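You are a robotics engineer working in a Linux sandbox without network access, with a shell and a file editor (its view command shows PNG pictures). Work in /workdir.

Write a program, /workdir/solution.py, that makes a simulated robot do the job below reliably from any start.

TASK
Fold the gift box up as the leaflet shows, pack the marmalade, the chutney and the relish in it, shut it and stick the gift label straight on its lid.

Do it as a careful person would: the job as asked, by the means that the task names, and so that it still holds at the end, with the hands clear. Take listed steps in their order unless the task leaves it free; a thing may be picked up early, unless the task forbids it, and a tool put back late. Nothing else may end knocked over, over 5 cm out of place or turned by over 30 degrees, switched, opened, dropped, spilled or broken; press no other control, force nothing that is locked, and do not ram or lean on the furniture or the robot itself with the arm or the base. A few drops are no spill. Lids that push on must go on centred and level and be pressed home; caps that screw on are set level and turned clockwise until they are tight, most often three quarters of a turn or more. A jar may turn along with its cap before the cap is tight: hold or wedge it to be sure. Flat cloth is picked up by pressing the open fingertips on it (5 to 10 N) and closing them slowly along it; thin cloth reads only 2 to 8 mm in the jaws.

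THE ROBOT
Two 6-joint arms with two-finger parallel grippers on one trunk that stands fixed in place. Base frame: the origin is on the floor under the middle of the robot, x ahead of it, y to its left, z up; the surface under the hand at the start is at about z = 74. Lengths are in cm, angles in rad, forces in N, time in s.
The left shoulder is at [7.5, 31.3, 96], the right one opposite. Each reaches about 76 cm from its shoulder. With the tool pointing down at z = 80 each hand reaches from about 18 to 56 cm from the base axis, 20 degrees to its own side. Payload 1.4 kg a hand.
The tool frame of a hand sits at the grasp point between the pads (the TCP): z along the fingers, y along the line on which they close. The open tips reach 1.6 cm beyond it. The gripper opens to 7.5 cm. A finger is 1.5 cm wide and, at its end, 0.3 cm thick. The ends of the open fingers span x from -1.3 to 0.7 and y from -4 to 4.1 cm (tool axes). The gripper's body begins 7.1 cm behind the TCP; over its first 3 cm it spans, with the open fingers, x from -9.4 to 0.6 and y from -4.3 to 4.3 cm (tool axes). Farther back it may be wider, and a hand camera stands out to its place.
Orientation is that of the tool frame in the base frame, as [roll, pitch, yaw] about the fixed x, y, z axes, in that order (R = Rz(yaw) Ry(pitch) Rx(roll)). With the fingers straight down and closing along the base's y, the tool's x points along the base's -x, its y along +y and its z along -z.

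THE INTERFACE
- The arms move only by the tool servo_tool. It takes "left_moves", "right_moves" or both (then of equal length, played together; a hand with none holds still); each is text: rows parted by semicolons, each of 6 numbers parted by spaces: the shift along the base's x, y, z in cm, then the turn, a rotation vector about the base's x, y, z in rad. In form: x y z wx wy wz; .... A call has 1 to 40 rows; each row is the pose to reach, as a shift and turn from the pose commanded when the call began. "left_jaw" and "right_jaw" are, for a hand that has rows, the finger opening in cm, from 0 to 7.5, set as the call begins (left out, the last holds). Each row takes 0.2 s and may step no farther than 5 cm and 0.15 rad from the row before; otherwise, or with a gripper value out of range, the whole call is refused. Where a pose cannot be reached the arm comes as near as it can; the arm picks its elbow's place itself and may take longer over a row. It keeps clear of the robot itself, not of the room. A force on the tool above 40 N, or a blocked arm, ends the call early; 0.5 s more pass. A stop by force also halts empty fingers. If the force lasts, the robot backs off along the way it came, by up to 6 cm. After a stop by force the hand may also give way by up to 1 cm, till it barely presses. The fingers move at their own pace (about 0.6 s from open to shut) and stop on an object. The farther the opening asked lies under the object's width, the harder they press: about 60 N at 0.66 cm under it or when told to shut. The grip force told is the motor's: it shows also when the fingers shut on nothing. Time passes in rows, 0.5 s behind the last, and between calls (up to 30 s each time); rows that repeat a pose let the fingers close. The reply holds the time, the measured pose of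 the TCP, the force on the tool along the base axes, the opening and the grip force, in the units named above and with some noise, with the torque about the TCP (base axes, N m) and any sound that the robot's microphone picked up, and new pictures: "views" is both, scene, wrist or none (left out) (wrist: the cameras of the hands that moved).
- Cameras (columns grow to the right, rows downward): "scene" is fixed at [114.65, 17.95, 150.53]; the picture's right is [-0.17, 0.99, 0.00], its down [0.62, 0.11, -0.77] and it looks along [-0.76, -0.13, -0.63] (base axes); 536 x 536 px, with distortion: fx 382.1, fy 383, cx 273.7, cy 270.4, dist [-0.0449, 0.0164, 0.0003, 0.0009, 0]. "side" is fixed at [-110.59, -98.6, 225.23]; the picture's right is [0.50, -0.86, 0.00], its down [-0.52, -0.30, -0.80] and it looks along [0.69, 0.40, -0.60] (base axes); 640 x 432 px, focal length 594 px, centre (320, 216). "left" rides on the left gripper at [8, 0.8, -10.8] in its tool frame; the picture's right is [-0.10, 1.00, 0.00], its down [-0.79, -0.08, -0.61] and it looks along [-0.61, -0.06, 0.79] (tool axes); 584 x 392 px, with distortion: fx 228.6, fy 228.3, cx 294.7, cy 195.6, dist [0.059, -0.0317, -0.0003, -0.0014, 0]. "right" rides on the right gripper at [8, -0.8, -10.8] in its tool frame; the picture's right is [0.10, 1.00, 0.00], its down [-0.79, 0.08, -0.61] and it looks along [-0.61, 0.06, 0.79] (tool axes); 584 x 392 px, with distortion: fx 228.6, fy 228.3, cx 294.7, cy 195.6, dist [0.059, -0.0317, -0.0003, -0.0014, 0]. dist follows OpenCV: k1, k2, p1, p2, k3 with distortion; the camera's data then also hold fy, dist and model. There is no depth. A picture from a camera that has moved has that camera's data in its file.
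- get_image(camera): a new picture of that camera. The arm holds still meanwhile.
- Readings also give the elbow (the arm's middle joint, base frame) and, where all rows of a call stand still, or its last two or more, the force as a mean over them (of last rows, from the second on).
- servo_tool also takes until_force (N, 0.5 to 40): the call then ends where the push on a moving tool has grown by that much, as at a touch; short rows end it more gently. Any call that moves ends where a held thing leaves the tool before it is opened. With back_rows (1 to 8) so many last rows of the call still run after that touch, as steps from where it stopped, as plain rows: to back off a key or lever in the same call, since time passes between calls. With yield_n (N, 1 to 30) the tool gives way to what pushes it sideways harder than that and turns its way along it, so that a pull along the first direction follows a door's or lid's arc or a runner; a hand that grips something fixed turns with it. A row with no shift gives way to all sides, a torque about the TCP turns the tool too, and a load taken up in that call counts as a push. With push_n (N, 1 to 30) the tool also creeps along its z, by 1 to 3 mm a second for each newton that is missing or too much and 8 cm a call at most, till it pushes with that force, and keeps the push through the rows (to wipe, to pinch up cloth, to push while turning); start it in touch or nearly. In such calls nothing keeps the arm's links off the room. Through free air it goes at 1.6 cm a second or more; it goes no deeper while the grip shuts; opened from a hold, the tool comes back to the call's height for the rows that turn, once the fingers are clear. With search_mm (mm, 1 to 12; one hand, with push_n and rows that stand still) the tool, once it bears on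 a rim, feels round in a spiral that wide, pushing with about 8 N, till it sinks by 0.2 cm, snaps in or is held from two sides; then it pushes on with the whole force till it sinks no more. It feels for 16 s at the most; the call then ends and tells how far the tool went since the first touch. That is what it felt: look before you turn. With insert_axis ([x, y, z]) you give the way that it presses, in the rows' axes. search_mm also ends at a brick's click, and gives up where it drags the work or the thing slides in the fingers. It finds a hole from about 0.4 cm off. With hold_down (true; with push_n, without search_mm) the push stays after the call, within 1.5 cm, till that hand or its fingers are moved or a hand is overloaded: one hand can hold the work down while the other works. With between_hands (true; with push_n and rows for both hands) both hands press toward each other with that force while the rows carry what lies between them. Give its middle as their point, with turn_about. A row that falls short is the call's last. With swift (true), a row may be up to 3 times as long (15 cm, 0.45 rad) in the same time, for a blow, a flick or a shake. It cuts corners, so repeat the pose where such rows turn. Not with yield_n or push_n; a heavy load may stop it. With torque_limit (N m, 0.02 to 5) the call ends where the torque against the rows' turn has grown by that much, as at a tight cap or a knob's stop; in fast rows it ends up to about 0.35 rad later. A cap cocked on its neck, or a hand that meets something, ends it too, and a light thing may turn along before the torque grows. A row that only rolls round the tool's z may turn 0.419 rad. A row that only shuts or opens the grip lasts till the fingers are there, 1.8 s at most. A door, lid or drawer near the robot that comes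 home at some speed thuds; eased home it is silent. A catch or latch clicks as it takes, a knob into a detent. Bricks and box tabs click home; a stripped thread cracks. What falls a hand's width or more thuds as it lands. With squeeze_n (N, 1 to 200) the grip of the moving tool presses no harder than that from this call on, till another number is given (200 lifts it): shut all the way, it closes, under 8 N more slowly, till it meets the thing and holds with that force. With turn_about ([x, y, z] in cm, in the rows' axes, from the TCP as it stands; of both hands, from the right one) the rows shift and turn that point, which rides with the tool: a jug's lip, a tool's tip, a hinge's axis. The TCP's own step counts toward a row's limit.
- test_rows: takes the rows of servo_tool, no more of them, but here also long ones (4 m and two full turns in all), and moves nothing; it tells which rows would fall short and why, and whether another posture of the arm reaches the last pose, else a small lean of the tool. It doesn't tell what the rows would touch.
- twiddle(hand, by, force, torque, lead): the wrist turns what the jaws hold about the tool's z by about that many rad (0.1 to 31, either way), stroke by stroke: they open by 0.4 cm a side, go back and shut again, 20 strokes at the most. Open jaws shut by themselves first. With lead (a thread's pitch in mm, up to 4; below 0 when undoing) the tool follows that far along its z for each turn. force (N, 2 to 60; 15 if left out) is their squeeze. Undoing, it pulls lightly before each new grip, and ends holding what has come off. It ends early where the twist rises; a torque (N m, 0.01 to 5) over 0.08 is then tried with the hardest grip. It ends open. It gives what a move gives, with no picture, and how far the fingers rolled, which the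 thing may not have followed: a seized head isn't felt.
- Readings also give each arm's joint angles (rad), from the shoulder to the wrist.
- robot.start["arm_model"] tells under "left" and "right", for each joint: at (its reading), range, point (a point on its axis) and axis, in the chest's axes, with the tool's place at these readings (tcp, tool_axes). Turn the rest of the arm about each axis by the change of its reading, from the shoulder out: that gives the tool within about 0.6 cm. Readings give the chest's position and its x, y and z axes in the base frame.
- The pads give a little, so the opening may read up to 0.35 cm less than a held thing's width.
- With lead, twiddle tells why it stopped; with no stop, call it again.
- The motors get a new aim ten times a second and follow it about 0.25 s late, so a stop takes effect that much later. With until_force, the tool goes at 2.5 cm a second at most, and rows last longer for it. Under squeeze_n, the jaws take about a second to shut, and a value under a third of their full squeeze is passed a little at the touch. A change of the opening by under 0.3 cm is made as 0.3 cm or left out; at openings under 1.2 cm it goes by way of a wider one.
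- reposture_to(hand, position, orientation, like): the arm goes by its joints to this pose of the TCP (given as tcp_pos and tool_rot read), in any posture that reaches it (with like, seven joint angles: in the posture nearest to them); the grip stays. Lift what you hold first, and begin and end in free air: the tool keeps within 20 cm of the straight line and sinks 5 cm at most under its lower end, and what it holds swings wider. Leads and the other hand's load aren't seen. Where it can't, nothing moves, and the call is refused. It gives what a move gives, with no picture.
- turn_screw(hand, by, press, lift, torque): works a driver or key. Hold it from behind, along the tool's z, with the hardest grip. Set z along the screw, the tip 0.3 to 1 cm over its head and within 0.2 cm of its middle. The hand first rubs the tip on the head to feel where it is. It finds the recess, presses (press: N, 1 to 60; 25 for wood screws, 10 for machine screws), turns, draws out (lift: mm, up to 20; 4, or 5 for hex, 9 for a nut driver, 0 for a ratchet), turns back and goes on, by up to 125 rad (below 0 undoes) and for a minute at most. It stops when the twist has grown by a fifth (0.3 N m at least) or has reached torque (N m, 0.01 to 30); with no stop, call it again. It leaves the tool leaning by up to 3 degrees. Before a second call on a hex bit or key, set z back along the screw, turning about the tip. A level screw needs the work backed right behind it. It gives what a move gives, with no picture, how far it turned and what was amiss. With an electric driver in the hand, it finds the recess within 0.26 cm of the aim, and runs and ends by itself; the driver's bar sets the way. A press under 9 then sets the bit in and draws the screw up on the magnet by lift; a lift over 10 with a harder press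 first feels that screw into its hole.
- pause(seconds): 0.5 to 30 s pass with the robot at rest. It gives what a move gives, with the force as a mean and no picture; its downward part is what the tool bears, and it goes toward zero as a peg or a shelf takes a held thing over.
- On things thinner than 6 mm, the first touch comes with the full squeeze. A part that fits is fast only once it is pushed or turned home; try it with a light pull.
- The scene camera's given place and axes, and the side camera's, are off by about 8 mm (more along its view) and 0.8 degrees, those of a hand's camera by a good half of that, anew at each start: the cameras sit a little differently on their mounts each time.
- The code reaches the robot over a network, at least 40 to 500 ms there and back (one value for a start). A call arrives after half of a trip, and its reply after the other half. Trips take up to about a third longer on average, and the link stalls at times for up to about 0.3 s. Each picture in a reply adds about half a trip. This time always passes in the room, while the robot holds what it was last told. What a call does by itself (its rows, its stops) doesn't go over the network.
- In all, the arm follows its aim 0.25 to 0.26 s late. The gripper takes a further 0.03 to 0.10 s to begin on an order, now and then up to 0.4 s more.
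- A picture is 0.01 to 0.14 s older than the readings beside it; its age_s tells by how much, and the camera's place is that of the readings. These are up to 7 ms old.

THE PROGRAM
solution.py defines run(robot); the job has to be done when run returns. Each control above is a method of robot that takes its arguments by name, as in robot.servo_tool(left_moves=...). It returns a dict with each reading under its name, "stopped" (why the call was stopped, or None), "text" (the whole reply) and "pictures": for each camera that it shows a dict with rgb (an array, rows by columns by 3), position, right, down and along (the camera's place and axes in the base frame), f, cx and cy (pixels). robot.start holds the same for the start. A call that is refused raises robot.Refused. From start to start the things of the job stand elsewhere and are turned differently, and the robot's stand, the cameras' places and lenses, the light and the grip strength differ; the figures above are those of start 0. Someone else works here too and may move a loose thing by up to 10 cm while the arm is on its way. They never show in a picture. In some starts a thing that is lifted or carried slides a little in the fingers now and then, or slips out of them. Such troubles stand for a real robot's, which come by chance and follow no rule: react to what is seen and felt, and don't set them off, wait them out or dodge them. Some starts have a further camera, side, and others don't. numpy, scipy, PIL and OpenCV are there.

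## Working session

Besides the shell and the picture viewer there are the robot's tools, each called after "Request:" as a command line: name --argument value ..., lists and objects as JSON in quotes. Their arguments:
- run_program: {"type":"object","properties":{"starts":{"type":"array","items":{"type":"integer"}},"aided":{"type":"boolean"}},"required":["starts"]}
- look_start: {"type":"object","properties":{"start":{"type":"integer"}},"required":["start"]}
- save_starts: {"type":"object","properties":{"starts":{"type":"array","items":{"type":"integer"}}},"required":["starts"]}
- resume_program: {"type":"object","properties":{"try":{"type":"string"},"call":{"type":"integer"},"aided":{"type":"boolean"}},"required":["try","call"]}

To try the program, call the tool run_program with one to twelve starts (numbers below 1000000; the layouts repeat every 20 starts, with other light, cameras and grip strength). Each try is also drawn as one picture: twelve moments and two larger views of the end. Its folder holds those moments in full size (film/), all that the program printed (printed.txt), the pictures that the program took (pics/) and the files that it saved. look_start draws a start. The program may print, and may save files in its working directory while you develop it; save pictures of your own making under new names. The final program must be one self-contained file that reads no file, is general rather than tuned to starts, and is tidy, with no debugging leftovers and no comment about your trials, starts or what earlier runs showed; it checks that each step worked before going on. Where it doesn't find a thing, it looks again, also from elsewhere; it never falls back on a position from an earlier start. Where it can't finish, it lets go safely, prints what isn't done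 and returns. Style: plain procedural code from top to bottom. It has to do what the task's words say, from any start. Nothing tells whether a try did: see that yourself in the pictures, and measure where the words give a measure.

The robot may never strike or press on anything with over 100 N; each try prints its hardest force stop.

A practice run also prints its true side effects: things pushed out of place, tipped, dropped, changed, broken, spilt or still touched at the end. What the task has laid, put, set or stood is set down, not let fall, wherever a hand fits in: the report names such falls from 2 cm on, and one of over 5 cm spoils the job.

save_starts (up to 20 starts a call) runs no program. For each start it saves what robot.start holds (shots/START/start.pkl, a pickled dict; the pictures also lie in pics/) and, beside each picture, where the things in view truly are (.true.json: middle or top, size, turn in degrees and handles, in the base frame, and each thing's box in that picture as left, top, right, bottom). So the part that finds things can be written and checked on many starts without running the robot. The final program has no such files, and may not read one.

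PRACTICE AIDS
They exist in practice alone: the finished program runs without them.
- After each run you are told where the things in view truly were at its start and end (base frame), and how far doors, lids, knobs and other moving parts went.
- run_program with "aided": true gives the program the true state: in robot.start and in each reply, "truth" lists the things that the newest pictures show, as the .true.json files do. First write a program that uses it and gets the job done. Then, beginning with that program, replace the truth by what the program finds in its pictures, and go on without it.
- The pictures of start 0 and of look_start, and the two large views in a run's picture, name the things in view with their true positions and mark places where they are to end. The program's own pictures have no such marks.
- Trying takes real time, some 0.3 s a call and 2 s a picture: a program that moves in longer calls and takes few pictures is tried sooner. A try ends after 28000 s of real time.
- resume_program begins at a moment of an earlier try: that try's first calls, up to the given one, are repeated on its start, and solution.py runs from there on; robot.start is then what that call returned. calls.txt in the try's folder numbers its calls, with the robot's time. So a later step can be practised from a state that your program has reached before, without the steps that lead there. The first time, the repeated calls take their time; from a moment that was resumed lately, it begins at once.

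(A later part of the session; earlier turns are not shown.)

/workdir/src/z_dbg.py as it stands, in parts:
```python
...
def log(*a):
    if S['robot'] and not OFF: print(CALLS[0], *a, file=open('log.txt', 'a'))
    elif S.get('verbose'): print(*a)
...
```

Request:
run_program --starts '[9,0,1,2,5,15]' --aided true

```text
start 9: the program ran to its end; ended at 960 s after 476 calls; force stops 0; side effects: none; picture: runs/099_start9/film.png
truly, at the start (base frame, cm): gift box middle [35.3, 2.1, 74.1], turned -79.0 degrees; marmalade middle [43.5, 27.5, 76.7], turned 24.0 degrees; gift box inside top [35.7, 2.2, 74.3], turned -79.0 degrees; chutney middle [39.0, 34.4, 76.7], turned 33.0 degrees; relish middle [34.5, 41.2, 76.7], turned 42.0 degrees; gift label middle [41.8, -32.0, 81.5], turned -110.0 degrees; gift box front wall middle [26.6, 0.3, 74.1], turned to 0.0 degrees (shut 90.0, open 0.0); gift box right front ear middle [29.1, -11.4, 74.1], turned to -0.0 degrees (shut 90.0, open 0.0); gift box right outer wall middle [37.9, -10.8, 74.1], turned to -0.0 degrees (shut 90.0, open 0.0); gift box left front ear middle [24.3, 12.1, 74.1], turned to -0.0 degrees (shut 90.0, open 0.0); gift box right wall top middle [38.6, -14.3, 74.1], turned to 0.0 degrees (shut 90.0, open 0.0); gift box left inner wall middle [31.3, 21.9, 74.1], turned to 0.0 degrees (shut 90.0, open 0.0); gift box left outer wall middle [32.7, 14.9, 74.1], turned to -0.0 degrees (shut 90.0, open 0.0); gift box back wall middle [44.0, 3.8, 74.1], turned to -0.0 degrees (shut 90.0, open 0.0); gift box left wall top middle [32.0, 18.4, 74.1], turned to 0.0 degrees (shut 90.0, open 0.0); gift box right inner wall middle [39.3, -17.7, 74.1], turned to 0.0 degrees (shut 90.0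, open 0.0)
truly, at the end (base frame, cm): gift box middle [36.7, -2.5, 74.2], turned -107.0 degrees; marmalade middle [43.9, 27.7, 76.7], turned 26.0 degrees; gift box inside top [37.1, -2.6, 74.3], turned -107.0 degrees; chutney middle [39.3, 34.5, 76.7], turned 35.0 degrees; relish middle [34.6, 41.2, 76.7], turned 44.0 degrees; gift label middle [41.8, -32.0, 81.5], turned -110.0 degrees; gift box left front ear middle [34.4, 8.4, 78.1], turned to 83.5 degrees (shut 90.0, open 0.0); gift box front wall middle [29.6, -0.4, 76.8], turned to 56.0 degrees (shut 90.0, open 0.0); gift box right outer wall middle [33.0, -15.0, 74.2], turned to 0.1 degrees (shut 90.0, open 0.0); gift box right back ear middle [41.7, -16.5, 74.2], turned to 0.1 degrees (shut 90.0, open 0.0); gift box right front ear middle [26.2, -11.9, 76.7], turned to -1.5 degrees (shut 90.0, open 0.0); gift box left outer wall middle [40.5, 10.1, 74.1], turned to -0.0 degrees (shut 90.0, open 0.0); gift box right wall top middle [31.9, -18.5, 74.2], turned to -0.1 degrees (shut 90.0, open 0.0); gift box left wall top middle [41.5, 13.5, 74.2], turned to 0.3 degrees (shut 90.0, open 0.0); gift box right inner wall middle [31.0, -21.8, 74.8], turned to 10.8 degrees (shut 90.0, open 0.0); gift box left inner wall middle [42.5, 16.8, 74.8], turned to 11.4 degrees (shut 90.0, open 0.0)
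truly, parts that move: gift box front wall turns from 90 (shut) to 0 (open) degrees: 0 at the start, 0 to 136.2 on the way, 56 at the end; gift box right front ear turns from 90 (shut) to 0 (open) degrees: -0 at the start, -7.4 to -0 on the way, -1.5 at the end; gift box right outer wall turns from 90 (shut) to 0 (open) degrees: -0 at the start, -0.1 to 0.4 on the way, 0.1 at the end; gift box left front ear turns from 90 (shut) to 0 (open) degrees: -0 at the start, -2.7 to 159.3 on the way, 83.5 at the end; gift box right wall top turns from 90 (shut) to 0 (open) degrees: 0 at the start, -0.1 to 6.8 on the way, -0.1 at the end; gift box left inner wall turns from 90 (shut) to 0 (open) degrees: 0 at the start, -0.1 to 35 on the way, 11.4 at the end; gift box left outer wall turns from 90 (shut) to 0 (open) degrees: -0 at the start, -0.1 to 0.4 on the way, -0 at the end; gift box back wall turns from 90 (shut) to 0 (open) degrees: -0 at the start, -0 to 2.3 on the way, 0 at the end
cal 0.96 n=12
GAVE UP a step has failed again and again ['push_over r rfe', 'push_over r rfe']
real 2591 cpu 52 jobs 20

start 0: the program ran to its end; ended at 329 s after 181 calls; force stops 0; side effects: none; picture: runs/099_start0/film.png
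truly, at the start (base frame, cm): gift box middle [30.9, -8.1, 74.1], turned -78.0 degrees; marmalade middle [43.5, 37.0, 76.7], turned -167.0 degrees; gift box inside top [31.3, -8.0, 74.3], turned -78.0 degrees; chutney middle [46.7, 29.4, 76.7], turned -158.0 degrees; relish middle [49.8, 21.9, 76.7], turned -149.0 degrees; gift label middle [39.3, -45.5, 81.5], turned -129.0 degrees; gift box front wall middle [22.3, -10.0, 74.1], turned to 0.0 degrees (shut 90.0, open 0.0); gift box right front ear middle [25.0, -21.7, 74.1], turned to -0.0 degrees (shut 90.0, open 0.0); gift box left front ear middle [19.8, 1.8, 74.1], turned to -0.0 degrees (shut 90.0, open 0.0); gift box right outer wall middle [33.8, -20.9, 74.1], turned to -0.0 degrees (shut 90.0, open 0.0); gift box left outer wall middle [28.1, 4.7, 74.1], turned to -0.0 degrees (shut 90.0, open 0.0); gift box back wall middle [39.7, -6.1, 74.1], turned to -0.0 degrees (shut 90.0, open 0.0); gift box right wall top middle [34.5, -24.4, 74.1], turned to 0.0 degrees (shut 90.0, open 0.0); gift box left wall top middle [27.4, 8.2, 74.1], turned to 0.0 degrees (shut 90.0, open 0.0); gift box right back ear middle [42.1, -17.9, 74.1], turned to 0.0 degrees (shut 90.0, open 0.0); gift box left back ear middle [36.9, 5.5, 74.1], turned to 0.0 degrees (shut 90.0, open 0.0)
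truly, at the end (base frame, cm): gift box middle [36.5, -9.1, 74.2], turned -110.0 degrees; marmalade middle [43.5, 37.0, 76.7], turned -167.0 degrees; gift box inside top [36.9, -9.3, 74.3], turned -110.0 degrees; chutney middle [46.7, 29.4, 76.7], turned -158.0 degrees; relish middle [49.8, 21.9, 76.7], turned -149.0 degrees; gift label middle [39.3, -45.5, 81.5], turned -129.0 degrees; gift box right outer wall middle [32.0, -21.4, 74.2], turned to 0.0 degrees (shut 90.0, open 0.0); gift box right back ear middle [40.6, -23.4, 74.2], turned to 0.1 degrees (shut 90.0, open 0.0); gift box right wall top middle [30.8, -24.8, 74.2], turned to 0.1 degrees (shut 90.0, open 0.0); gift box left front ear middle [32.5, 5.2, 74.2], turned to 0.0 degrees (shut 90.0, open 0.0); gift box right inner wall middle [29.6, -28.0, 74.9], turned to 14.0 degrees (shut 90.0, open 0.0); gift box left outer wall middle [41.1, 3.2, 74.2], turned to 0.1 degrees (shut 90.0, open 0.0); gift box front wall middle [28.2, -6.0, 74.2], turned to 0.0 degrees (shut 90.0, open 0.0); gift box left wall top middle [42.3, 6.5, 74.2], turned to -0.9 degrees (shut 90.0, open 0.0); gift box back wall middle [44.9, -12.2, 74.2], turned to -0.0 degrees (shut 90.0, open 0.0); gift box left inner wall middle [43.5, 9.8, 74.6], turned to 8.8 degrees (shut 90.0, open 0.0)
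truly, parts that move: gift box front wall turns from 90 (shut) to 0 (open) degrees: 0 at the start, -0.1 to 0.1 on the way, 0 at the end; gift box right front ear turns from 90 (shut) to 0 (open) degrees: -0 at the start, -0 to 0.2 on the way, 0.1 at the end; gift box left front ear turns from 90 (shut) to 0 (open) degrees: -0 at the start, -0 to -0 on the way, 0 at the end; gift box right outer wall turns from 90 (shut) to 0 (open) degrees: -0 at the start, -0 to -0 on the way, 0 at the end; gift box left outer wall turns from 90 (shut) to 0 (open) degrees: -0 at the start, -0.1 to 0.1 on the way, 0.1 at the end; gift box back wall turns from 90 (shut) to 0 (open) degrees: -0 at the start, -0 to 0.2 on the way, -0 at the end; gift box right wall top turns from 90 (shut) to 0 (open) degrees: 0 at the start, -0.6 to 0.4 on the way, 0.1 at the end; gift box left wall top turns from 90 (shut) to 0 (open) degrees: 0 at the start, -1.7 to 7.9 on the way, -0.9 at the end
cal 0.74 n=11
GAVE UP a step has failed again and again ['pinch_up l front', 'pinch_up l front']
real 855 cpu 12 jobs 8

start 1: the program ran to its end; ended at 1359 s after 601 calls; force stops 0; side effects: none; picture: runs/099_start1/film.png
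truly, at the start (base frame, cm): gift box middle [32.5, -15.8, 74.1], turned -75.0 degrees; marmalade middle [46.8, 33.6, 76.7], turned 122.0 degrees; gift box inside top [32.9, -15.7, 74.3], turned -75.0 degrees; chutney middle [40.6, 28.2, 76.7], turned 131.0 degrees; relish middle [34.5, 22.8, 76.7], turned 140.0 degrees; gift label middle [42.4, -45.7, 81.5], turned -121.0 degrees; gift box left inner wall middle [27.4, 3.8, 74.1], turned to 0.0 degrees (shut 90.0, open 0.0); gift box left wall top middle [28.3, 0.4, 74.1], turned to 0.0 degrees (shut 90.0, open 0.0); gift box left outer wall middle [29.2, -3.1, 74.1], turned to -0.0 degrees (shut 90.0, open 0.0); gift box left back ear middle [38.0, -1.9, 74.1], turned to 0.0 degrees (shut 90.0, open 0.0); gift box left front ear middle [21.0, -6.4, 74.1], turned to -0.0 degrees (shut 90.0, open 0.0); jar tray middle [40.6, 28.2, 74.6], turned 131.0 degrees; gift box front wall middle [24.0, -18.0, 74.1], turned to 0.0 degrees (shut 90.0, open 0.0); gift box left lid wing middle [46.8, -0.6, 74.1], turned to 0.0 degrees (shut 90.0, open 0.0); gift box back wall middle [41.2, -13.5, 74.1], turned to -0.0 degrees (shut 90.0, open 0.0); gift box right front ear middle [27.1, -29.6, 74.1], turned to -0.0 degrees (shut 90.0, open 0.0)
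truly, at the end (base frame, cm): gift box middle [41.6, -7.3, 74.2], turned -101.0 degrees; marmalade middle [46.8, 33.6, 76.7], turned 122.0 degrees; gift box inside top [42.0, -7.4, 74.3], turned -101.0 degrees; chutney middle [40.6, 28.2, 76.7], turned 131.0 degrees; relish middle [34.5, 22.8, 76.7], turned 140.0 degrees; gift label middle [42.4, -45.7, 81.5], turned -121.0 degrees; gift box right lid wing middle [51.3, -20.4, 84.4], turned to -1.4 degrees (shut 90.0, open 0.0); gift box right back ear middle [45.1, -18.3, 78.1], turned to 74.2 degrees (shut 90.0, open 0.0); gift box left lid wing middle [55.4, 1.4, 84.4], turned to 0.0 degrees (shut 90.0, open 0.0); gift box left front ear middle [39.3, 3.7, 77.8], turned to 69.8 degrees (shut 90.0, open 0.0); gift box lid middle [53.3, -9.5, 84.4], turned to 6.8 degrees (shut 90.0, open 0.0); gift box tuck flap middle [57.9, -10.4, 91.2], turned to -19.6 degrees (shut 90.0, open 0.0); gift box left back ear middle [48.8, 1.5, 78.1], turned to 78.1 degrees (shut 90.0, open 0.0); gift box right front ear middle [32.9, -17.9, 77.1], turned to -1.2 degrees (shut 90.0, open 0.0); gift box right outer wall middle [39.2, -20.2, 74.2], turned to 0.1 degrees (shut 90.0, open 0.0); gift box right wall top middle [38.6, -23.7, 74.2], turned to -0.8 degrees (shut 90.0, open 0.0)
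truly, parts that move: gift box left inner wall turns from 90 (shut) to 0 (open) degrees: 0 at the start, -0.2 to 0.3 on the way, 0 at the end; gift box left wall top turns from 90 (shut) to 0 (open) degrees: 0 at the start, 0 to 0.4 on the way, 0 at the end; gift box left outer wall turns from 90 (shut) to 0 (open) degrees: -0 at the start, -0.3 to 3.8 on the way, -0 at the end; gift box left back ear turns from 90 (shut) to 0 (open) degrees: 0 at the start, -1.4 to 148.5 on the way, 78.1 at the end; gift box left front ear turns from 90 (shut) to 0 (open) degrees: -0 at the start, -5.9 to 161.2 on the way, 69.8 at the end; gift box front wall turns from 90 (shut) to 0 (open) degrees: 0 at the start, 0 to 137.8 on the way, 72.4 at the end; gift box left lid wing turns from 90 (shut) to 0 (open) degrees: 0 at the start, 0 to 0.3 on the way, 0 at the end; gift box back wall turns from 90 (shut) to 0 (open) degrees: -0 at the start, -0 to 71.6 on the way, 55.5 at the end
cal 0.98 n=12
GAVE UP a step has failed again and again ['TROUBLE the walls are not upright', 'close_side l ']
real 3415 cpu 63 jobs 29

start 2: the program ran to its end; ended at 1334 s after 633 calls; force stops 0; side effects: jam box is still touched; jam box back is still touched; jam box right side is still touched; jam box left side is still touched; jam box left inner is still touched; jam box front is still touched; picture: runs/099_start2/film.png
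truly, at the start (base frame, cm): gift box middle [25.9, -12.7, 74.1], turned -66.0 degrees; marmalade middle [29.7, 15.3, 76.7], turned -39.0 degrees; gift box inside top [26.3, -12.6, 74.3], turned -66.0 degrees; chutney middle [33.9, 22.4, 76.7], turned -30.0 degrees; relish middle [38.0, 29.5, 76.7], turned -21.0 degrees; gift label middle [35.0, -54.4, 81.5], turned -122.0 degrees; gift box right back ear middle [38.8, -20.2, 74.1], turned to 0.0 degrees (shut 90.0, open 0.0); gift box left lid wing middle [37.6, 4.6, 74.1], turned to 0.0 degrees (shut 90.0, open 0.0); gift box left back ear middle [29.1, 1.8, 74.1], turned to 0.0 degrees (shut 90.0, open 0.0); gift box back wall middle [34.1, -9.1, 74.1], turned to -0.0 degrees (shut 90.0, open 0.0); gift box right outer wall middle [31.2, -24.7, 74.1], turned to -0.0 degrees (shut 90.0, open 0.0); gift box right wall top middle [32.7, -28.0, 74.1], turned to 0.0 degrees (shut 90.0, open 0.0); gift box right lid wing middle [46.6, -15.8, 74.1], turned to 0.0 degrees (shut 90.0, open 0.0); gift box lid middle [42.1, -5.6, 74.1], turned to -0.0 degrees (shut 90.0, open 0.0); jar tray middle [33.9, 22.4, 74.6], turned -30.0 degrees; gift box left wall top middle [19.2, 2.5, 74.1], turned to 0.0 degrees (shut 90.0, open 0.0)
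truly, at the end (base frame, cm): gift box middle [39.0, 1.2, 93.3], turned -111.0 degrees; marmalade middle [29.7, 15.4, 76.7], turned -40.0 degrees; gift box inside top [39.4, 1.1, 93.2], turned -111.0 degrees; chutney middle [33.9, 22.4, 76.7], turned -31.0 degrees; relish middle [38.0, 29.5, 76.7], turned -22.0 degrees; gift label middle [35.0, -54.4, 81.5], turned -122.0 degrees; gift box left front ear middle [40.9, 11.8, 94.2], turned to 89.9 degrees (shut 90.0, open 0.0); gift box right back ear middle [42.4, -12.3, 96.9], turned to -0.4 degrees (shut 90.0, open 0.0); gift box left inner wall middle [43.8, 9.9, 93.0], turned to 123.9 degrees (shut 90.0, open 0.0); gift box left outer wall middle [43.8, 10.3, 92.5], turned to 90.4 degrees (shut 90.0, open 0.0); gift box left wall top middle [45.4, 10.6, 95.5], turned to 55.5 degrees (shut 90.0, open 0.0); gift box right outer wall middle [34.8, -10.2, 98.1], turned to 2.4 degrees (shut 90.0, open 0.0); gift box right wall top middle [33.7, -13.3, 99.6], turned to -0.3 degrees (shut 90.0, open 0.0); gift box right front ear middle [34.3, -5.4, 101.4], turned to 73.1 degrees (shut 90.0, open 0.0); gift box front wall middle [35.6, 4.6, 98.3], turned to 80.4 degrees (shut 90.0, open 0.0); gift box right lid wing middle [50.8, -13.6, 98.8], turned to -1.3 degrees (shut 90.0, open 0.0)
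truly, parts that move: gift box right back ear turns from 90 (shut) to 0 (open) degrees: 0 at the start, -54.2 to 151.1 on the way, -0.4 at the end; gift box left lid wing turns from 90 (shut) to 0 (open) degrees: 0 at the start, 0 to 0.1 on the way, 0 at the end; gift box left back ear turns from 90 (shut) to 0 (open) degrees: 0 at the start, -77.3 to 5.5 on the way, -9.8 at the end; gift box back wall turns from 90 (shut) to 0 (open) degrees: -0 at the start, -0 to 92.4 on the way, 53.2 at the end; gift box right outer wall turns from 90 (shut) to 0 (open) degrees: -0 at the start, -0.1 to 14.9 on the way, 2.4 at the end; gift box right wall top turns from 90 (shut) to 0 (open) degrees: 0 at the start, -0.3 to 13.1 on the way, -0.3 at the end; gift box right lid wing turns from 90 (shut) to 0 (open) degrees: 0 at the start, -1.6 to 0.1 on the way, -1.3 at the end; gift box lid turns from 90 (shut) to 0 (open) degrees: -0 at the start, -49.4 to 8.4 on the way, -21.1 at the end
cal 0.75 n=9
GAVE UP a step has failed again and again ['move [40  0 -8] c0.8 n0', 'move [38 -6 16] c0.8 n3']
real 3723 cpu 60 jobs 26

start 5: the program ran to its end; ended at 400 s after 225 calls; force stops 0; side effects: none; picture: runs/099_start5/film.png
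truly, at the start (base frame, cm): gift box middle [33.8, 8.0, 74.1], turned -66.0 degrees; marmalade middle [29.2, 40.1, 76.7], turned -57.0 degrees; gift box inside top [34.2, 8.2, 74.3], turned -66.0 degrees; chutney middle [35.3, 45.5, 76.7], turned -48.0 degrees; relish middle [41.5, 51.0, 76.7], turned -39.0 degrees; gift label middle [45.9, -34.0, 81.5], turned -78.0 degrees; gift box front wall middle [25.7, 4.4, 74.1], turned to 0.0 degrees (shut 90.0, open 0.0); gift box right front ear middle [30.7, -6.5, 74.1], turned to -0.0 degrees (shut 90.0, open 0.0); gift box left front ear middle [20.9, 15.4, 74.1], turned to -0.0 degrees (shut 90.0, open 0.0); gift box right outer wall middle [39.2, -3.9, 74.1], turned to -0.0 degrees (shut 90.0, open 0.0); gift box left outer wall middle [28.5, 20.0, 74.1], turned to -0.0 degrees (shut 90.0, open 0.0); gift box right wall top middle [40.7, -7.2, 74.1], turned to 0.0 degrees (shut 90.0, open 0.0); gift box back wall middle [42.0, 11.7, 74.1], turned to -0.0 degrees (shut 90.0, open 0.0); gift box right back ear middle [46.7, 0.7, 74.1], turned to 0.0 degrees (shut 90.0, open 0.0); gift box left wall top middle [27.0, 23.3, 74.1], turned to 0.0 degrees (shut 90.0, open 0.0); gift box right inner wall middle [42.1, -10.4, 74.1], turned to 0.0 degrees (shut 90.0, open 0.0)
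truly, at the end (base frame, cm): gift box middle [35.6, 8.5, 74.1], turned -68.0 degrees; marmalade middle [29.2, 40.1, 76.7], turned -57.0 degrees; gift box inside top [36.0, 8.6, 74.3], turned -68.0 degrees; chutney middle [35.3, 45.5, 76.7], turned -48.0 degrees; relish middle [41.5, 51.0, 76.7], turned -39.0 degrees; gift label middle [45.9, -34.0, 81.5], turned -78.0 degrees; gift box left back ear middle [39.2, 22.9, 74.2], turned to 0.0 degrees (shut 90.0, open 0.0); gift box right front ear middle [32.1, -5.9, 74.8], turned to 0.0 degrees (shut 90.0, open 0.0); gift box left outer wall middle [30.6, 20.6, 74.2], turned to 0.0 degrees (shut 90.0, open 0.0); gift box left wall top middle [29.3, 23.9, 74.2], turned to 0.2 degrees (shut 90.0, open 0.0); gift box right outer wall middle [40.6, -3.6, 74.2], turned to 0.1 degrees (shut 90.0, open 0.0); gift box left inner wall middle [28.0, 27.1, 74.7], turned to 10.1 degrees (shut 90.0, open 0.0); gift box front wall middle [27.5, 5.1, 74.8], turned to 11.5 degrees (shut 90.0, open 0.0); gift box right wall top middle [42.0, -7.0, 74.2], turned to -0.4 degrees (shut 90.0, open 0.0); gift box left lid wing middle [47.7, 25.5, 74.2], turned to 0.0 degrees (shut 90.0, open 0.0); gift box back wall middle [43.9, 11.9, 74.1], turned to -0.0 degrees (shut 90.0, open 0.0)
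truly, parts that move: gift box front wall turns from 90 (shut) to 0 (open) degrees: 0 at the start, 0 to 11.5 on the way, 11.5 at the end; gift box right front ear turns from 90 (shut) to 0 (open) degrees: -0 at the start, -0 to -0 on the way, 0 at the end; gift box left front ear turns from 90 (shut) to 0 (open) degrees: -0 at the start, -0 to -0 on the way, 0 at the end; gift box right outer wall turns from 90 (shut) to 0 (open) degrees: -0 at the start, -0 to 0.1 on the way, 0.1 at the end; gift box left outer wall turns from 90 (shut) to 0 (open) degrees: -0 at the start, -0.1 to -0 on the way, 0 at the end; gift box right wall top turns from 90 (shut) to 0 (open) degrees: 0 at the start, -0.7 to 0.2 on the way, -0.4 at the end; gift box back wall turns from 90 (shut) to 0 (open) degrees: -0 at the start, -0 to -0 on the way, -0 at the end; gift box right back ear turns from 90 (shut) to 0 (open) degrees: 0 at the start, 0 to 0 on the way, 0 at the end
cal 0.78 n=12
GAVE UP a step has failed again and again ['sweep_over l front', 'sweep_over l front']
real 1052 cpu 18 jobs 8

start 15: the program ran to its end; ended at 872 s after 393 calls; force stops 0; side effects: none; picture: runs/099_start15/film.png
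truly, at the start (base frame, cm): gift box middle [27.1, -14.3, 74.1], turned -84.0 degrees; marmalade middle [51.4, 4.2, 76.7], turned -50.0 degrees; gift box inside top [27.5, -14.3, 74.3], turned -84.0 degrees; chutney middle [56.8, 10.4, 76.7], turned -41.0 degrees; relish middle [62.2, 16.6, 76.7], turned -32.0 degrees; gift label middle [24.3, -63.2, 81.5], turned -93.0 degrees; gift box right back ear middle [37.1, -25.2, 74.1], turned to 0.0 degrees (shut 90.0, open 0.0); gift box right outer wall middle [28.5, -27.3, 74.1], turned to -0.0 degrees (shut 90.0, open 0.0); gift box right wall top middle [28.9, -30.9, 74.1], turned to 0.0 degrees (shut 90.0, open 0.0); gift box back wall middle [35.9, -13.3, 74.1], turned to -0.0 degrees (shut 90.0, open 0.0); gift box right inner wall middle [29.3, -34.4, 74.1], turned to 0.0 degrees (shut 90.0, open 0.0); gift box right lid wing middle [45.8, -23.4, 74.1], turned to 0.0 degrees (shut 90.0, open 0.0); gift box right front ear middle [19.7, -27.2, 74.1], turned to -0.0 degrees (shut 90.0, open 0.0); gift box lid middle [44.6, -12.3, 74.1], turned to -0.0 degrees (shut 90.0, open 0.0); gift box front wall middle [18.2, -15.3, 74.1], turned to 0.0 degrees (shut 90.0, open 0.0); gift box left back ear middle [34.4, -1.4, 74.1], turned to 0.0 degrees (shut 90.0, open 0.0)
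truly, at the end (base frame, cm): gift box middle [29.7, -16.8, 74.2], turned -121.0 degrees; marmalade middle [51.4, 4.4, 76.7], turned -50.0 degrees; gift box inside top [30.1, -17.0, 74.3], turned -121.0 degrees; chutney middle [56.9, 10.6, 76.7], turned -41.0 degrees; relish middle [62.3, 16.7, 76.7], turned -32.0 degrees; gift label middle [24.3, -63.2, 81.5], turned -93.0 degrees; gift box right lid wing middle [35.3, -33.1, 83.6], turned to -1.2 degrees (shut 90.0, open 0.0); gift box tuck flap middle [45.5, -26.3, 90.0], turned to -6.5 degrees (shut 90.0, open 0.0); gift box lid middle [41.0, -23.6, 83.5], turned to 4.2 degrees (shut 90.0, open 0.0); gift box right back ear middle [30.4, -31.2, 76.4], turned to -8.0 degrees (shut 90.0, open 0.0); gift box left front ear middle [31.2, -6.2, 77.9], turned to 82.8 degrees (shut 90.0, open 0.0); gift box front wall middle [24.0, -13.4, 77.3], turned to 72.0 degrees (shut 90.0, open 0.0); gift box back wall middle [36.4, -20.8, 76.7], turned to 49.3 degrees (shut 90.0, open 0.0); gift box right outer wall middle [23.0, -28.1, 74.2], turned to -0.4 degrees (shut 90.0, open 0.0); gift box right wall top middle [21.1, -31.1, 74.2], turned to 0.1 degrees (shut 90.0, open 0.0); gift box right inner wall middle [19.3, -34.1, 74.9], turned to 12.1 degrees (shut 90.0, open 0.0)
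truly, parts that move: gift box right back ear turns from 90 (shut) to 0 (open) degrees: 0 at the start, -25.9 to 0 on the way, -8 at the end; gift box right outer wall turns from 90 (shut) to 0 (open) degrees: -0 at the start, -0.4 to 0.2 on the way, -0.4 at the end; gift box right wall top turns from 90 (shut) to 0 (open) degrees: 0 at the start, -0.5 to 1.2 on the way, 0.1 at the end; gift box back wall turns from 90 (shut) to 0 (open) degrees: -0 at the start, -0 to 68.3 on the way, 49.3 at the end; gift box right inner wall turns from 90 (shut) to 0 (open) degrees: 0 at the start, -0.3 to 39.5 on the way, 12.1 at the end; gift box right lid wing turns from 90 (shut) to 0 (open) degrees: 0 at the start, -1.2 to 0.1 on the way, -1.2 at the end; gift box right front ear turns from 90 (shut) to 0 (open) degrees: -0 at the start, -9.6 to 1.6 on the way, 1.2 at the end; gift box lid turns from 90 (shut) to 0 (open) degrees: -0 at the start, -0.3 to 8.6 on the way, 4.2 at the end
cal 0.75 n=12
GAVE UP a step has failed again and again ['push_over r rbe', 'push_over r rbe']
real 2401 cpu 51 jobs 18
```

```bash
cd /workdir; cat /tmp/dry.txt | cut -c1-60; tail -qn1 runs/099_*/log.txt; cat runs/099_start0/log.txt | cut -c1-220
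```

```text
2 OK 29s p.r; [ 28 -21 -32] n7;p.l;p.r;sweep_o.l;p.r;raise_b
3 OK 33s p.l;p.r;p.r; [ 32 -6 -32] n0;p.l;sweep_o.l;raise_b.
4 OK 25s p.l; [ 30 -12 -8] n0;p.r;p.r;raise_b.r; [ 40 -12 0]
13 OK 24s p.l;p.r;p.l;sweep_o.l;p.r;raise_b.r;e.l;e.l;e.r;e.
15 OK 30s p.r; [ 30 -15 -16] n0;p.l;p.r;raise_b.r; [36 -3 8]
16 OK 30s p.r; [ 36 -12 -24] n2;p.l;p.l;sweep_o.l;p.r;raise_
17 OK 27s p.l;p.r;p.r;sweep_o.l; [ 30 -9 -16] n0;p.r;raise_b
18 OK 35s p.l;p.r;p.l;sweep_o.l; [ 32 -15 -8] n0;p.r;raise_b
181 {'reposture_to': (48, 92), 'servo_tool': (91, 711), 'left': (13, 15), 'right': (13, 14), 'scene': (8, 9), 'side': (8, 9)}
601 {'reposture_to': (144, 365), 'servo_tool': (332, 2814), 'left': (34, 44), 'right': (30, 44), 'scene': (32, 51), 'side': (29, 39)}
393 {'reposture_to': (100, 246), 'servo_tool': (213, 2001), 'left': (22, 28), 'right': (22, 29), 'scene': (19, 28), 'side': (17, 20)}
633 {'reposture_to': (143, 363), 'servo_tool': (357, 3133), 'left': (33, 42), 'right': (31, 39), 'scene': (41, 57), 'side': (28, 34)}
225 {'reposture_to': (52, 110), 'servo_tool': (127, 878), 'left': (13, 16), 'right': (13, 14), 'scene': (12, 14), 'side': (8, 8)}
476 {'reposture_to': (112, 238), 'servo_tool': (269, 2215), 'left': (25, 24), 'right': (25, 24), 'scene': (25, 25), 'side': (20, 16)}
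50 box 31 -8 12 (0.0 0.2 0) 
50 ## pinch_up l li
50   pinch the left inner l 0.17 (0.4 20.3 0.4 z-1-1-9 x-9+0+1) (0.4 19.3 0.2 z-1-0-9 x-9+0+1) (0.4 18.5 2.6 z-1+5-7 x-9-1+1)
54 toe [-2.39 -1.96 -0.06]
57 gaps 6.78 6.46 foot -2.91
68 ##   > 31 -9 13 (-0.1 -1.4 0) li=10(13)
68 unseen front back lid tuck lw rw
69 ## pinch_up r ri
69   pinch the right inner r 0.31 (1.0 -20.3 0.4 z-0+1-9 x-9+0+0) (1.0 -19.3 0.1 z+0+0-9 x-9+0+0) (1.0 -18.6 2.6 z+0-5-7 x-9+0-0)
73 toe [-0.35  0.79  0.15]
76 gaps 7.10 5.86 foot -1.03
87 ##   > 31 -9 12 (0.1 0.7 -1) 
87 unseen front back lid tuck lw rw
88 no room: the right hand has no room to pinch the tuck
88 ## move [ 32  -6 -24] c0.8 n1
95     slide at [12.82 12.31  0.22] lag [0.35 0.07 0.11] rot [ 0. -1. -0.] F [-8.  4. 10.] gap 0.0 46.4
95     slide at [ -4.27 -11.78   0.33] lag [-0.23 -0.08 -0.  ] rot [-0.  1.  1.] F [ 3. -2. 10.] gap 0.0 45.5
104 ##   > 32 -6 -17 (-0.2 -0.3 7) 
104 unseen lid tuck lbe lw rfe rw
105 ## pinch_up l front
105   pinch the front l 0.14 (-9.1 5.5 0.7 z+1-4-8 x-0-8+4) (-8.1 5.5 0.4 z+0-4-8 x-0-8+4) (-7.1 5.5 2.9 z-5-4-6 x+3-8+4)
109 toe [-2.97 -6.12  0.14]
112 gaps 7.20 5.98 foot -3.55
123 ##   > 34 -7 -19 (2.0 -0.1 -2) front=0(13)
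123 unseen back lid tuck lbe lw rw
124 ## pinch_up l front
124   pinch the front l 0.38 (-9.1 5.4 0.6 z+1-3-9 x-0-9+3) (-8.1 5.4 0.3 z+0-3-9 x-0-9+3) (-7.2 5.4 2.8 z-5-3-7 x+2-9+2)
128 toe [-3.26 -5.99  0.39]
131 gaps 5.86 5.70 foot -2.82
142 ##   > 35 -8 -20 (1.3 -0.4 -1) front=0(13)
142 unseen lid tuck lbe lw rfe rw
143 ## pinch_up l front
143   pinch the front l 0.40 (-9.1 5.5 0.6 z+1-4-8 x-0-8+4) (-8.1 5.5 0.4 z+0-4-8 x-0-8+4) (-7.2 5.5 2.8 z-5-4-7 x+2-8+3)
147 toe [-3.32 -6.21  0.36]
150 gaps 6.59 5.73 foot -3.34
161 ##   > 35 -8 -20 (0.9 -0.5 -0) front=0(13)
161 unseen lid tuck lbe lw rfe rw
162 ## pinch_up l front
162   pinch the front l 0.40 (-9.1 2.5 0.6 z+1-4-8 x-0-8+4) (-8.1 2.5 0.4 z+0-4-8 x-0-8+4) (-7.2 2.5 2.8 z-5-4-7 x+2-8+3)
166 toe [-2.32 -3.27  0.05]
169 gaps 7.33 5.73 foot -2.79
180 ##   > 36 -9 -20 (1.2 -0.2 -0) front=0(13)
180 unseen lid tuck lbe lw rfe rw
181 ## pinch_up l front
181 {'reposture_to': (48, 92), 'servo_tool': (91, 711), 'left': (13, 15), 'right': (13, 14), 'scene': (8, 9), 'side': (8, 9)}
```

```bash
cd /workdir; cat > lg <<'E'
#!/bin/bash
grep -v 'unseen\|tight:' /workdir/runs/$1_start$2/log.txt | sed -E 's/ +/ /g; s/\[ /[/g; s/(\([-0-9. ]+z[-+0-9]+ x[-+0-9]+\)) \(.*/\1/' | cut -c1-${3:-170}
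E
chmod +x lg; ./lg 099 9; ./lg 099 5
```

```text
50 box 36 2 11 (0.2 -0.1 -0) 
50 ## pinch_up l li
50 pinch the left inner l 0.31 (-1.0 20.3 0.4 z-0-1-9 x-9-0+0)
54 toe [-0.47 1.07 -0.01]
57 gaps 7.02 6.32 foot -1.31
68 ## > 36 1 12 (0.0 -0.8 0) 
69 ## pinch_up r ri
69 pinch the right inner r 0.34 (0.5 -20.3 0.6 z+4+1-8 x-8+0-4)
73 toe [-1.03 -0.36 -0.18]
76 gaps 7.02 6.44 foot -1.82
87 ## > 36 2 11 (0.3 1.2 -0) 
88 ## pinch_up l front
88 pinch the front l 0.33 (-9.1 -3.6 0.5 z+1-1-9 x+0+9-1)
94 toe [0.08 3. 0.14]
97 gaps 7.16 6.00 foot -0.48
108 ## > 36 2 12 (0.2 -0.1 0) 
109 ## sweep_over l front
109 fold the front l 0.67 (-11.0 -6.0 0.6 z+1+0-9 x+0+9+0)
109 hold r 0.52 (3.4 -7.9 0.4 z-2+5-7 x-9-1+2)
124 at [-2.1 3.3 2.8] lag [0.32 -0.3 -0.08] rot [-1. -0. 0.] F [-8. 4. 6.] gap 3.54 1.9
125 36 3 9 (0.4 0.2 -2) front=136(13) lfe=-3(0) rfe=-3(0) tilt 0
137 ## > 36 3 9 (0.4 0.2 -2) front=72(78)
138 no room: the right hand has no room to pinch the tuck
138 ## move [32 -3 -24] c0.8 n1
145 slide at [5.64 6.07 0.3 ] lag [0.34 -0.29 0.03] rot [-0. -1. -0.] F [-4. 5. 10.] gap 0.0 45.9
145 slide at [-10.64 -19.44 0.15] lag [0.19 0.15 0.19] rot [1. -0. -0.] F [0. -2. 9.] gap 0.0 46.1
154 ## > 33 -2 -16 (0.3 0.8 8) 
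155 ## pinch_up r tuck
155 pinch the tuck r 0.44 (26.3 -2.5 0.7 z-1+4-8 x-0-8-4)
159 toe [-1.54 -3.25 0.32]
162 gaps 5.32 5.16 foot -1.37
173 ## > 31 -2 -16 (-1.4 0.1 -0) 
174 ## raise_back r 
174 raise the tuck r 0.88 (27.4 0.6 0.7 z-0+3-8 x-0-8-3)
174 hold l 0.49 (0.1 0.9 0.4 z+2-5-7 x-3-8+4)
184 grip at [22.21 -0.16 5.53] lag [0.91 -0.2 -0.26] rot [-0. -2. -1.] F [-1. -1. 2.] gap 0.0 43.0
184 hold l 0.55 (-2.0 14.4 0.4 z+0-4-8 x-8-4+2)
191 at [6.99 -0.42 22.99] lag [0.62 0.05 -0.33] rot [-1. -1. -0.] F [-6. -3. -3.] gap 0.0 42.9
192 31 -2 -16 (0.1 0.0 0) tilt 0
205 ## > 31 -2 -16 (0.1 0.0 -0) back=-0(68)
206 ## pinch_up r tuck
206 pinch the tuck r 1.85 (26.0 -4.9 2.4 z+0+1-9 x+0-9-1)
210 toe [-3.32 -6.31 -1.4 ]
213 gaps 4.98 4.86 foot -4.77
224 ## > 32 -2 -16 (1.1 -0.2 0) 
225 ## raise_back r 
225 raise the tuck r 0.45 (27.2 0.6 2.8 z+1+3-8 x+0-8-3)
225 hold l 0.42 (0.1 0.9 0.4 z+2-3-8 x+3+8-3)
235 grip at [20.98 -0.26 6.88] lag [1.32 0.22 -0.1 ] rot [1. -3. -1.] F [-7. -4. 1.] gap 0.0 45.8
235 hold l 0.57 (-1.9 14.4 0.4 z+4-4-7 x-6-6+0)
242 at [4.67 -0.16 23.04] lag [0.69 0.12 -0.3 ] rot [-1. -1. -1.] F [-5. -5. -3.] gap 0.0 46.0
243 32 -2 -16 (0.0 -0.1 -0) lid=-0(8) tilt 0
256 ## > 32 -2 -16 (0.1 -0.1 -0) back=-0(68)
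257 ## pinch_up r tuck
257 pinch the tuck r 1.87 (26.0 -4.9 2.4 z+0+2-9 x+0-9-2)
261 toe [-3.74 -6.42 -1.35]
264 gaps 4.96 4.84 foot -4.95
275 ## > 34 -3 -15 (1.3 -0.2 1) 
276 ## raise_back r 
276 raise the tuck r 1.22 (27.1 0.5 3.1 z+0+5-8 x-0-8-5)
276 hold l 0.49 (0.1 0.9 0.4 z+2-5-7 x-3-8+4)
286 grip at [21.13 -0.24 6.7 ] lag [1.17 -0.13 0.04] rot [0. -3. -1.] F [-7. -4. 1.] gap 0.0 41.5
286 hold l 0.55 (-2.0 14.4 0.4 z+0-4-8 x-8-4+2)
293 at [4.66 -0.09 23.16] lag [0.7 -0.28 -0.46] rot [-1. -1. -1.] F [-4. -3. -2.] gap 0.0 41.7
294 34 -3 -15 (0.0 -0.1 0) lid=0(8) tilt 0
307 ## > 34 -3 -15 (0.0 -0.1 -0) back=-0(68)
308 ## pinch_up r tuck
308 pinch the tuck r 1.34 (25.9 3.5 2.6 z+0+4-8 x+0-8-4)
312 toe [-3.4 2.06 -1.36]
315 gaps 5.00 4.88 foot -4.63
326 ## > 37 -2 -14 (3.1 1.5 1) 
327 ## raise_back r 
327 raise the tuck r 2.30 (27.2 -2.5 2.9 z+1+5-7 x+1-8-5)
327 hold l 0.49 (0.0 0.9 0.4 z+2-5-7 x-3-7+4)
337 grip at [20.87 -3.4 6.48] lag [1.43 0.03 0.27] rot [0. -3. -1.] F [-8. -4. 0.] gap 0.0 45.7
337 hold l 0.51 (-2.0 14.4 0.4 z+0-4-8 x-8-4+2)
344 at [4.84 -3.28 22.83] lag [0.52 -0.09 -0.14] rot [-1. -1. -1.] F [-5. -2. -2.] gap 0.0 46.1
345 37 -2 -14 (0.0 0.0 -0) tilt 0
358 ## > 37 -2 -14 (0.0 0.0 0) 
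359 ## push_over l lfe
359 push 0 l 0.60 (-7.0 13.2 2.2 z+5-2-7 x-1-9+1)
359 hold r 0.53 (0.1 -7.9 0.4 z+2+5-7 x-6+6+2)
376 ## > 37 -2 -14 (0.1 0.0 0) front=61(71)
377 ## push_over l lbe
377 push 0 l 0.55 (7.3 13.1 2.2 z+0-8-5 x-9-1+1)
377 hold r 0.56 (-0.0 -4.4 0.3 z-1+3-8 x+4-7-3)
395 ## > 37 -2 -14 (0.0 0.0 0) 
396 ## push_over r rfe
396 push 1 r 0.55 (-4.9 -12.8 2.9 z+2+5-7 x+3-8-4)
396 hold l 0.44 (0.1 4.4 0.4 z+2-3-8 x-7+4-3)
415 ## > 37 -2 -15 (-0.1 -0.0 -1) front=56(61) rfe=-2(82)
416 ## push_over r rfe
416 push 1 r 0.29 (-5.1 -12.7 2.7 z+2+5-7 x+3-7-4)
416 hold l 0.61 (0.1 12.9 0.4 z+2-3-8 x-8-5-0)
435 ## > 37 -2 -16 (-0.1 -0.0 -1) rfe=-2(82)
436 ## push_over r rfe
436 push 1 r 0.27 (-5.1 -12.7 2.7 z+2+5-7 x+3-7-4)
436 hold l 0.61 (0.1 12.9 0.4 z+2-3-8 x-8-5-0)
455 ## > 37 -2 -16 (-0.2 -0.1 -0) rfe=-2(82)
456 ## push_over r rfe
456 push -1 r 0.41 (-5.5 -12.1 3.0 z+3+3-8 x-5+7+1)
456 hold l 0.61 (0.1 12.9 0.4 z+2-3-8 x-8-5-0)
475 ## > 37 -2 -17 (-0.1 -0.0 -1) rfe=-2(82)
476 ## push_over r rfe
476 {'reposture_to': (112, 238), 'servo_tool': (269, 2215), 'left': (25, 24), 'right': (25, 24), 'scene': (25, 25), 'side': (20, 16)}
50 box 34 8 24 (0.1 -0.1 -0) 
50 ## pinch_up l li
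50 pinch the left inner l 0.27 (-1.6 20.3 0.6 z-3-1-9 x-9+0+3)
54 toe [-1.16 0.47 -0.15]
57 gaps 7.04 6.44 foot -2.05
68 ## > 34 7 25 (-0.0 -1.0 2) li=10(13)
69 ## pinch_up r ri
69 pinch the right inner r 0.31 (-1.0 -20.3 0.4 z+0+1-9 x-9+0+0)
73 toe [0.27 -1.15 -0.09]
76 gaps 6.99 5.89 foot -0.24
87 ## > 34 7 25 (0.2 0.4 -1) 
88 ## pinch_up l front
88 pinch the front l 0.30 (-9.1 -6.0 0.4 z+1-0-9 x+0+9+0)
94 toe [-0.99 6.04 -0.1 ]
97 gaps 7.30 5.75 foot -1.59
108 ## > 35 8 26 (1.0 0.1 1) front=10(13)
109 ## sweep_over l front
109 fold the front l 0.66 (-11.1 -6.0 0.6 z+1-0-9 x+0+9+0)
109 hold r 0.27 (3.6 -7.8 0.4 z+2+6-7 x-9+2-1)
124 at [-1.44 2.75 2.47] lag [-0.35 0.25 0.25] rot [0. 1. 0.] F [-0. 1. -1.] gap 3.5 0.1
125 36 8 24 (0.4 0.2 -2) tilt 0
137 ## > 36 8 24 (0.4 0.2 -2) front=11(78)
138 ## sweep_over l front
138 fold the front l 0.66 (-11.1 -6.0 0.6 z+1-0-9 x+0+9+0)
138 hold r 0.53 (3.6 -7.8 0.4 z+2+6-7 x-9+2-1)
153 at [-1.71 2.98 2.37] lag [-0.07 0.02 0.35] rot [-0. 0. 0.] F [-4. 4. 0.] gap 3.5 0.1
154 36 8 22 (0.1 0.1 -1) tilt 0
166 ## > 36 8 22 (0.2 0.1 -1) front=11(78)
167 ## sweep_over l front
167 fold the front l 0.71 (-11.1 -2.4 0.7 z+1+2-9 x-0+9+2)
167 hold r 0.35 (3.4 -7.9 0.4 z-2+4-7 x+4+7+3)
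182 at [-1.29 -6.05 2.51] lag [-0.49 0.05 0.21] rot [-0. 1. -0.] F [-0. -0. 2.] gap 3.5 0.2
183 36 8 22 (0.0 0.0 -0) tilt 0
195 ## > 36 8 22 (0.0 0.0 -0) front=12(78)
196 ## sweep_over l front
196 fold the front l 0.76 (-11.1 -6.6 0.8 z+1-3-8 x+0+8-3)
196 hold r 0.31 (3.4 -7.9 0.4 z-2+4-7 x+4+7+3)
211 at [-1.58 -5.89 2.45] lag [-0.2 -0.11 0.28] rot [-1. 1. -0.] F [-1. -1. 2.] gap 3.5 0.0
212 36 8 22 (0.0 0.0 -0) tilt 0
224 ## > 36 8 22 (0.0 0.0 -0) front=12(78)
225 ## sweep_over l front
225 {'reposture_to': (52, 110), 'servo_tool': (127, 878), 'left': (13, 16), 'right': (13, 14), 'scene': (12, 14), 'side': (8, 8)}
```

```bash
cd /workdir && ./lg 099 1 150 | grep -v ' hold [lr] \| pinch the \|slide at'
```

```text
50 box 32 -16 15 (0.0 0.1 0) 
50 ## pinch_up r ri
54 toe [-0.87 -0.25 0.09]
57 gaps 7.10 5.48 foot -1.67
68 ## > 32 -15 14 (0.1 0.9 -1) ri=0(13)
69 ## pinch_up r ri
73 toe [-1. -1.18 0.03]
76 gaps 7.10 5.82 foot -1.92
87 ## > 32 -13 13 (0.2 1.4 -1) 
88 ## move [34 -12 -16] c0.8 n2
104 ## > 34 -12 -13 (0.0 -0.4 3) 
105 ## pinch_up l li
109 toe [-1.34 -0.09 -0. ]
112 gaps 7.05 5.61 foot -2.21
123 ## > 34 -14 -12 (0.2 -1.6 1) 
124 ## pinch_up r front
130 toe [-1.6 -6.45 0.04]
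133 gaps 7.32 5.87 foot -2.31
144 ## > 35 -14 -13 (1.4 -0.1 -1) front=4(13)
145 ## pinch_up r front
151 toe [-1.09 -6.22 0.05]
154 gaps 7.21 6.10 foot -1.85
165 ## > 36 -15 -15 (1.2 -0.0 -2) 
166 ## sweep_over l front
166 fold the front l 0.76 (-11.0 5.4 0.8 z+1-3-8 x+0+8-3)
181 at [-2.68 6.38 2.58] lag [0.9 -0.38 0.14] rot [-1. -2. -0.] F [-15. 5. 5.] gap 3.56 4.1
182 36 -15 -15 (0.0 0.0 0) front=138(13) lfe=-6(0) rfe=-6(0) tilt 0
194 ## > 36 -15 -15 (0.0 0.0 0) 
195 ## move [34 -6 -32] c0.8 n0
211 ## > 34 -7 -29 (0.9 -1.0 3) 
212 ## pinch_up r tuck
216 toe [-0.86 -5.65 0.24]
219 gaps 6.73 5.28 foot -1.85
230 ## > 33 -6 -30 (-1.1 0.3 -1) 
231 ## raise_back r 
231 raise the tuck r 0.72 (27.3 -4.9 0.8 z-1+2-9 x-0-9-2)
241 grip at [22.77 -0.28 6.97] lag [0.35 -0.08 -1.71] rot [-2. -2. 0.] F [-3. -7. 6.] gap 0.19 58.0
248 at [6.99 -0.26 24.12] lag [0.62 -0.1 -1.46] rot [-2. -1. -0.] F [-4. -5. 3.] gap 0.16 58.7
249 33 -6 -29 (-0.5 0.1 1) li=0(13) lid=15(0) tuck=-8(13) tilt 0
262 ## > 33 -6 -29 (-0.5 0.1 1) 
263 ## push_over l lfe
263 push 0 l 0.60 (-7.0 13.3 2.3 z+4+1-8 x+2-9+0)
280 ## > 33 -6 -30 (0.1 0.0 -1) front=67(74) lfe=85(82)
281 ## push_over l lbe
281 push 0 l 0.30 (7.3 13.1 2.2 z+1-7-6 x-7-5+4)
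299 ## > 33 -6 -30 (0.0 0.0 -0) back=54(70) lbe=78(82)
300 ## push_over r rbe
300 push 1 r 0.60 (5.3 -14.1 2.5 z-4+4-7 x-1+8+5)
320 ## > 33 -6 -29 (0.1 0.0 1) rbe=-8(82)
321 ## push_over r rbe
321 push 1 r 0.45 (5.8 -14.5 1.9 z-4+4-7 x-3+7+5)
341 ## > 33 -6 -30 (-0.2 -0.1 -1) back=60(56) rbe=-22(82) tilt 1
342 ## push_over r rbe
342 push 0 r 0.23 (8.7 -12.6 1.1 z-4+4-7 x-8+1+5)
360 ## > 33 -6 -29 (0.1 0.0 1) back=53(60)
361 no room: the right hand has no room to fold the right front ear
361 ## move [40 -6 -16] c0.8 n0
377 ## > 39 -6 -20 (-1.3 -0.6 -4) 
378 ## push_over r rfe
378 push 1 r 0.60 (-4.7 -12.6 3.1 z+1+6-6 x+3-6-6)
397 ## > 38 -6 -20 (-0.1 -0.0 0) front=60(67)
398 no room: the right hand has no room to raise its side
398 ## move [42 -15 -24] c0.8 n6
414 ## > 41 -13 -24 (-1.4 1.4 0) 
415 ## raise_side l 
415 raise its side l 0.49 (-4.4 22.5 2.5 z+7+0-6 x-0-9-0)
426 at [-4.67 12.2 10.63] lag [0.12 0.1 0.26] rot [0. -0. 0.] F [5. -2. -3.] gap 5.51 0.1
427 41 -13 -24 (0.0 0.0 0) rfe=-1(82) tilt 0
439 ## > 41 -13 -24 (0.1 0.0 0) 
440 ## close_side l 
440 hold the walls up r -0.17 (4.2 -8.0 7.0 z+0+6-7 x+0+7+6)
440 take the front wall l 0.25 (-7.3 4.5 3.0 z+4-3-7 x+2+8-3)
450 landed at [4.85 -10.42 6.6 ] lag [0.54 0.2 0.16] rot [0. -2. 0.] F [0. -2. 11.] gap 1.79 0.0
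451 drawn at [-1.69 -12.08 1.27] lag [3.05 2.59 3.98] rot [11. -8. 2.] F [-2. -0. 3.] gap 1.8 0.1
453 push 0 l 0.84 (3.9 -0.2 15.8 z+7-6-2 x+5+7-3)
464 ## > 42 -13 -25 (0.2 0.3 -1) back=58(90) front=76(90) rbe=79(90) rfe=-1(82)
464 ## TROUBLE the walls are not upright
475 ## > 42 -13 -25 (0.0 0.0 -0) lid=7(-21)
476 ## close_side l 
476 hold the walls up r -0.13 (3.9 -8.0 6.9 z+0+6-7 x+0+7+6)
476 take the front wall l 0.25 (-6.5 4.5 3.3 z+2-3-8 x+1+8-3)
486 landed at [3.93 -10.45 6.44] lag [1.12 0.21 0.3 ] rot [1. -3. -0.] F [-3. -2. 11.] gap 1.77 0.1
487 drawn at [-1.76 -12.2 1.11] lag [3.12 2.71 4.13] rot [11. -8. 2.] F [-2. -0. 2.] gap 1.8 0.1
489 push 0 l 0.84 (4.0 -0.2 15.8 z+7-6-2 x+5+7-3)
500 ## > 42 -13 -27 (0.2 0.1 -2) back=57(90) front=76(90) lid=7(-21) rbe=77(90)
500 ## TROUBLE the walls are not upright
511 ## > 42 -13 -27 (0.1 0.0 -0) 
512 no room: the right hand has no room to hold the walls up
512 ## move [40 -6 0] c0.8 n0
528 ## > 41 -7 -8 (0.9 -1.2 -8) lfe=70(85)
529 ## close_side l 
529 hold the walls up r -0.13 (4.0 -8.1 6.9 z-0+6-7 x+0+7+6)
529 take the front wall l 0.25 (-6.5 4.5 3.3 z+2-3-8 x+1+8-3)
539 landed at [4.18 -10.54 6.44] lag [0.97 0.16 0.29] rot [1. -3. 0.] F [-2. -1. 11.] gap 1.78 0.0
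540 drawn at [-2.13 -11.48 0.83] lag [3.49 1.99 4.41] rot [10. -8. 1.] F [-3. -0. 3.] gap 1.8 0.0
542 push 0 l 0.83 (4.1 -0.1 15.8 z+7-5-2 x+5+7-2)
553 ## > 41 -7 -9 (0.2 -0.2 -1) back=55(90) front=76(90) rbe=75(90)
553 ## TROUBLE the walls are not upright
564 ## > 41 -7 -9 (0.1 0.1 0) lid=7(-21)
565 ## close_side l 
565 hold the walls up r -0.13 (4.2 -8.3 6.9 z+0+6-7 x+0+7+6)
565 take the front wall l 1.17 (-6.5 3.0 3.3 z+2-3-8 x+1+8-3)
575 landed at [4.93 -10.65 6.66] lag [0.44 0.1 0.06] rot [0. -2. 0.] F [-1. -1. 11.] gap 1.79 0.1
576 drawn at [-2.3 -11.55 0.84] lag [3.66 2.06 4.4 ] rot [10. -8. 1.] F [-2. -0. 4.] gap 1.79 0.0
578 push 0 l 0.83 (4.1 -0.1 15.8 z+7-5-2 x+4+7-4)
589 ## > 41 -7 -11 (0.2 -0.1 -2) back=55(90) front=76(90) rbe=74(90)
589 ## TROUBLE the walls are not upright
600 ## > 42 -7 -11 (0.2 0.1 -0) lid=7(-21)
601 ## close_side l 
601 {'reposture_to': (144, 365), 'servo_tool': (332, 2814), 'left': (34, 44), 'right': (30, 44), 'scene': (32, 51), 'side': (29, 39)}
```

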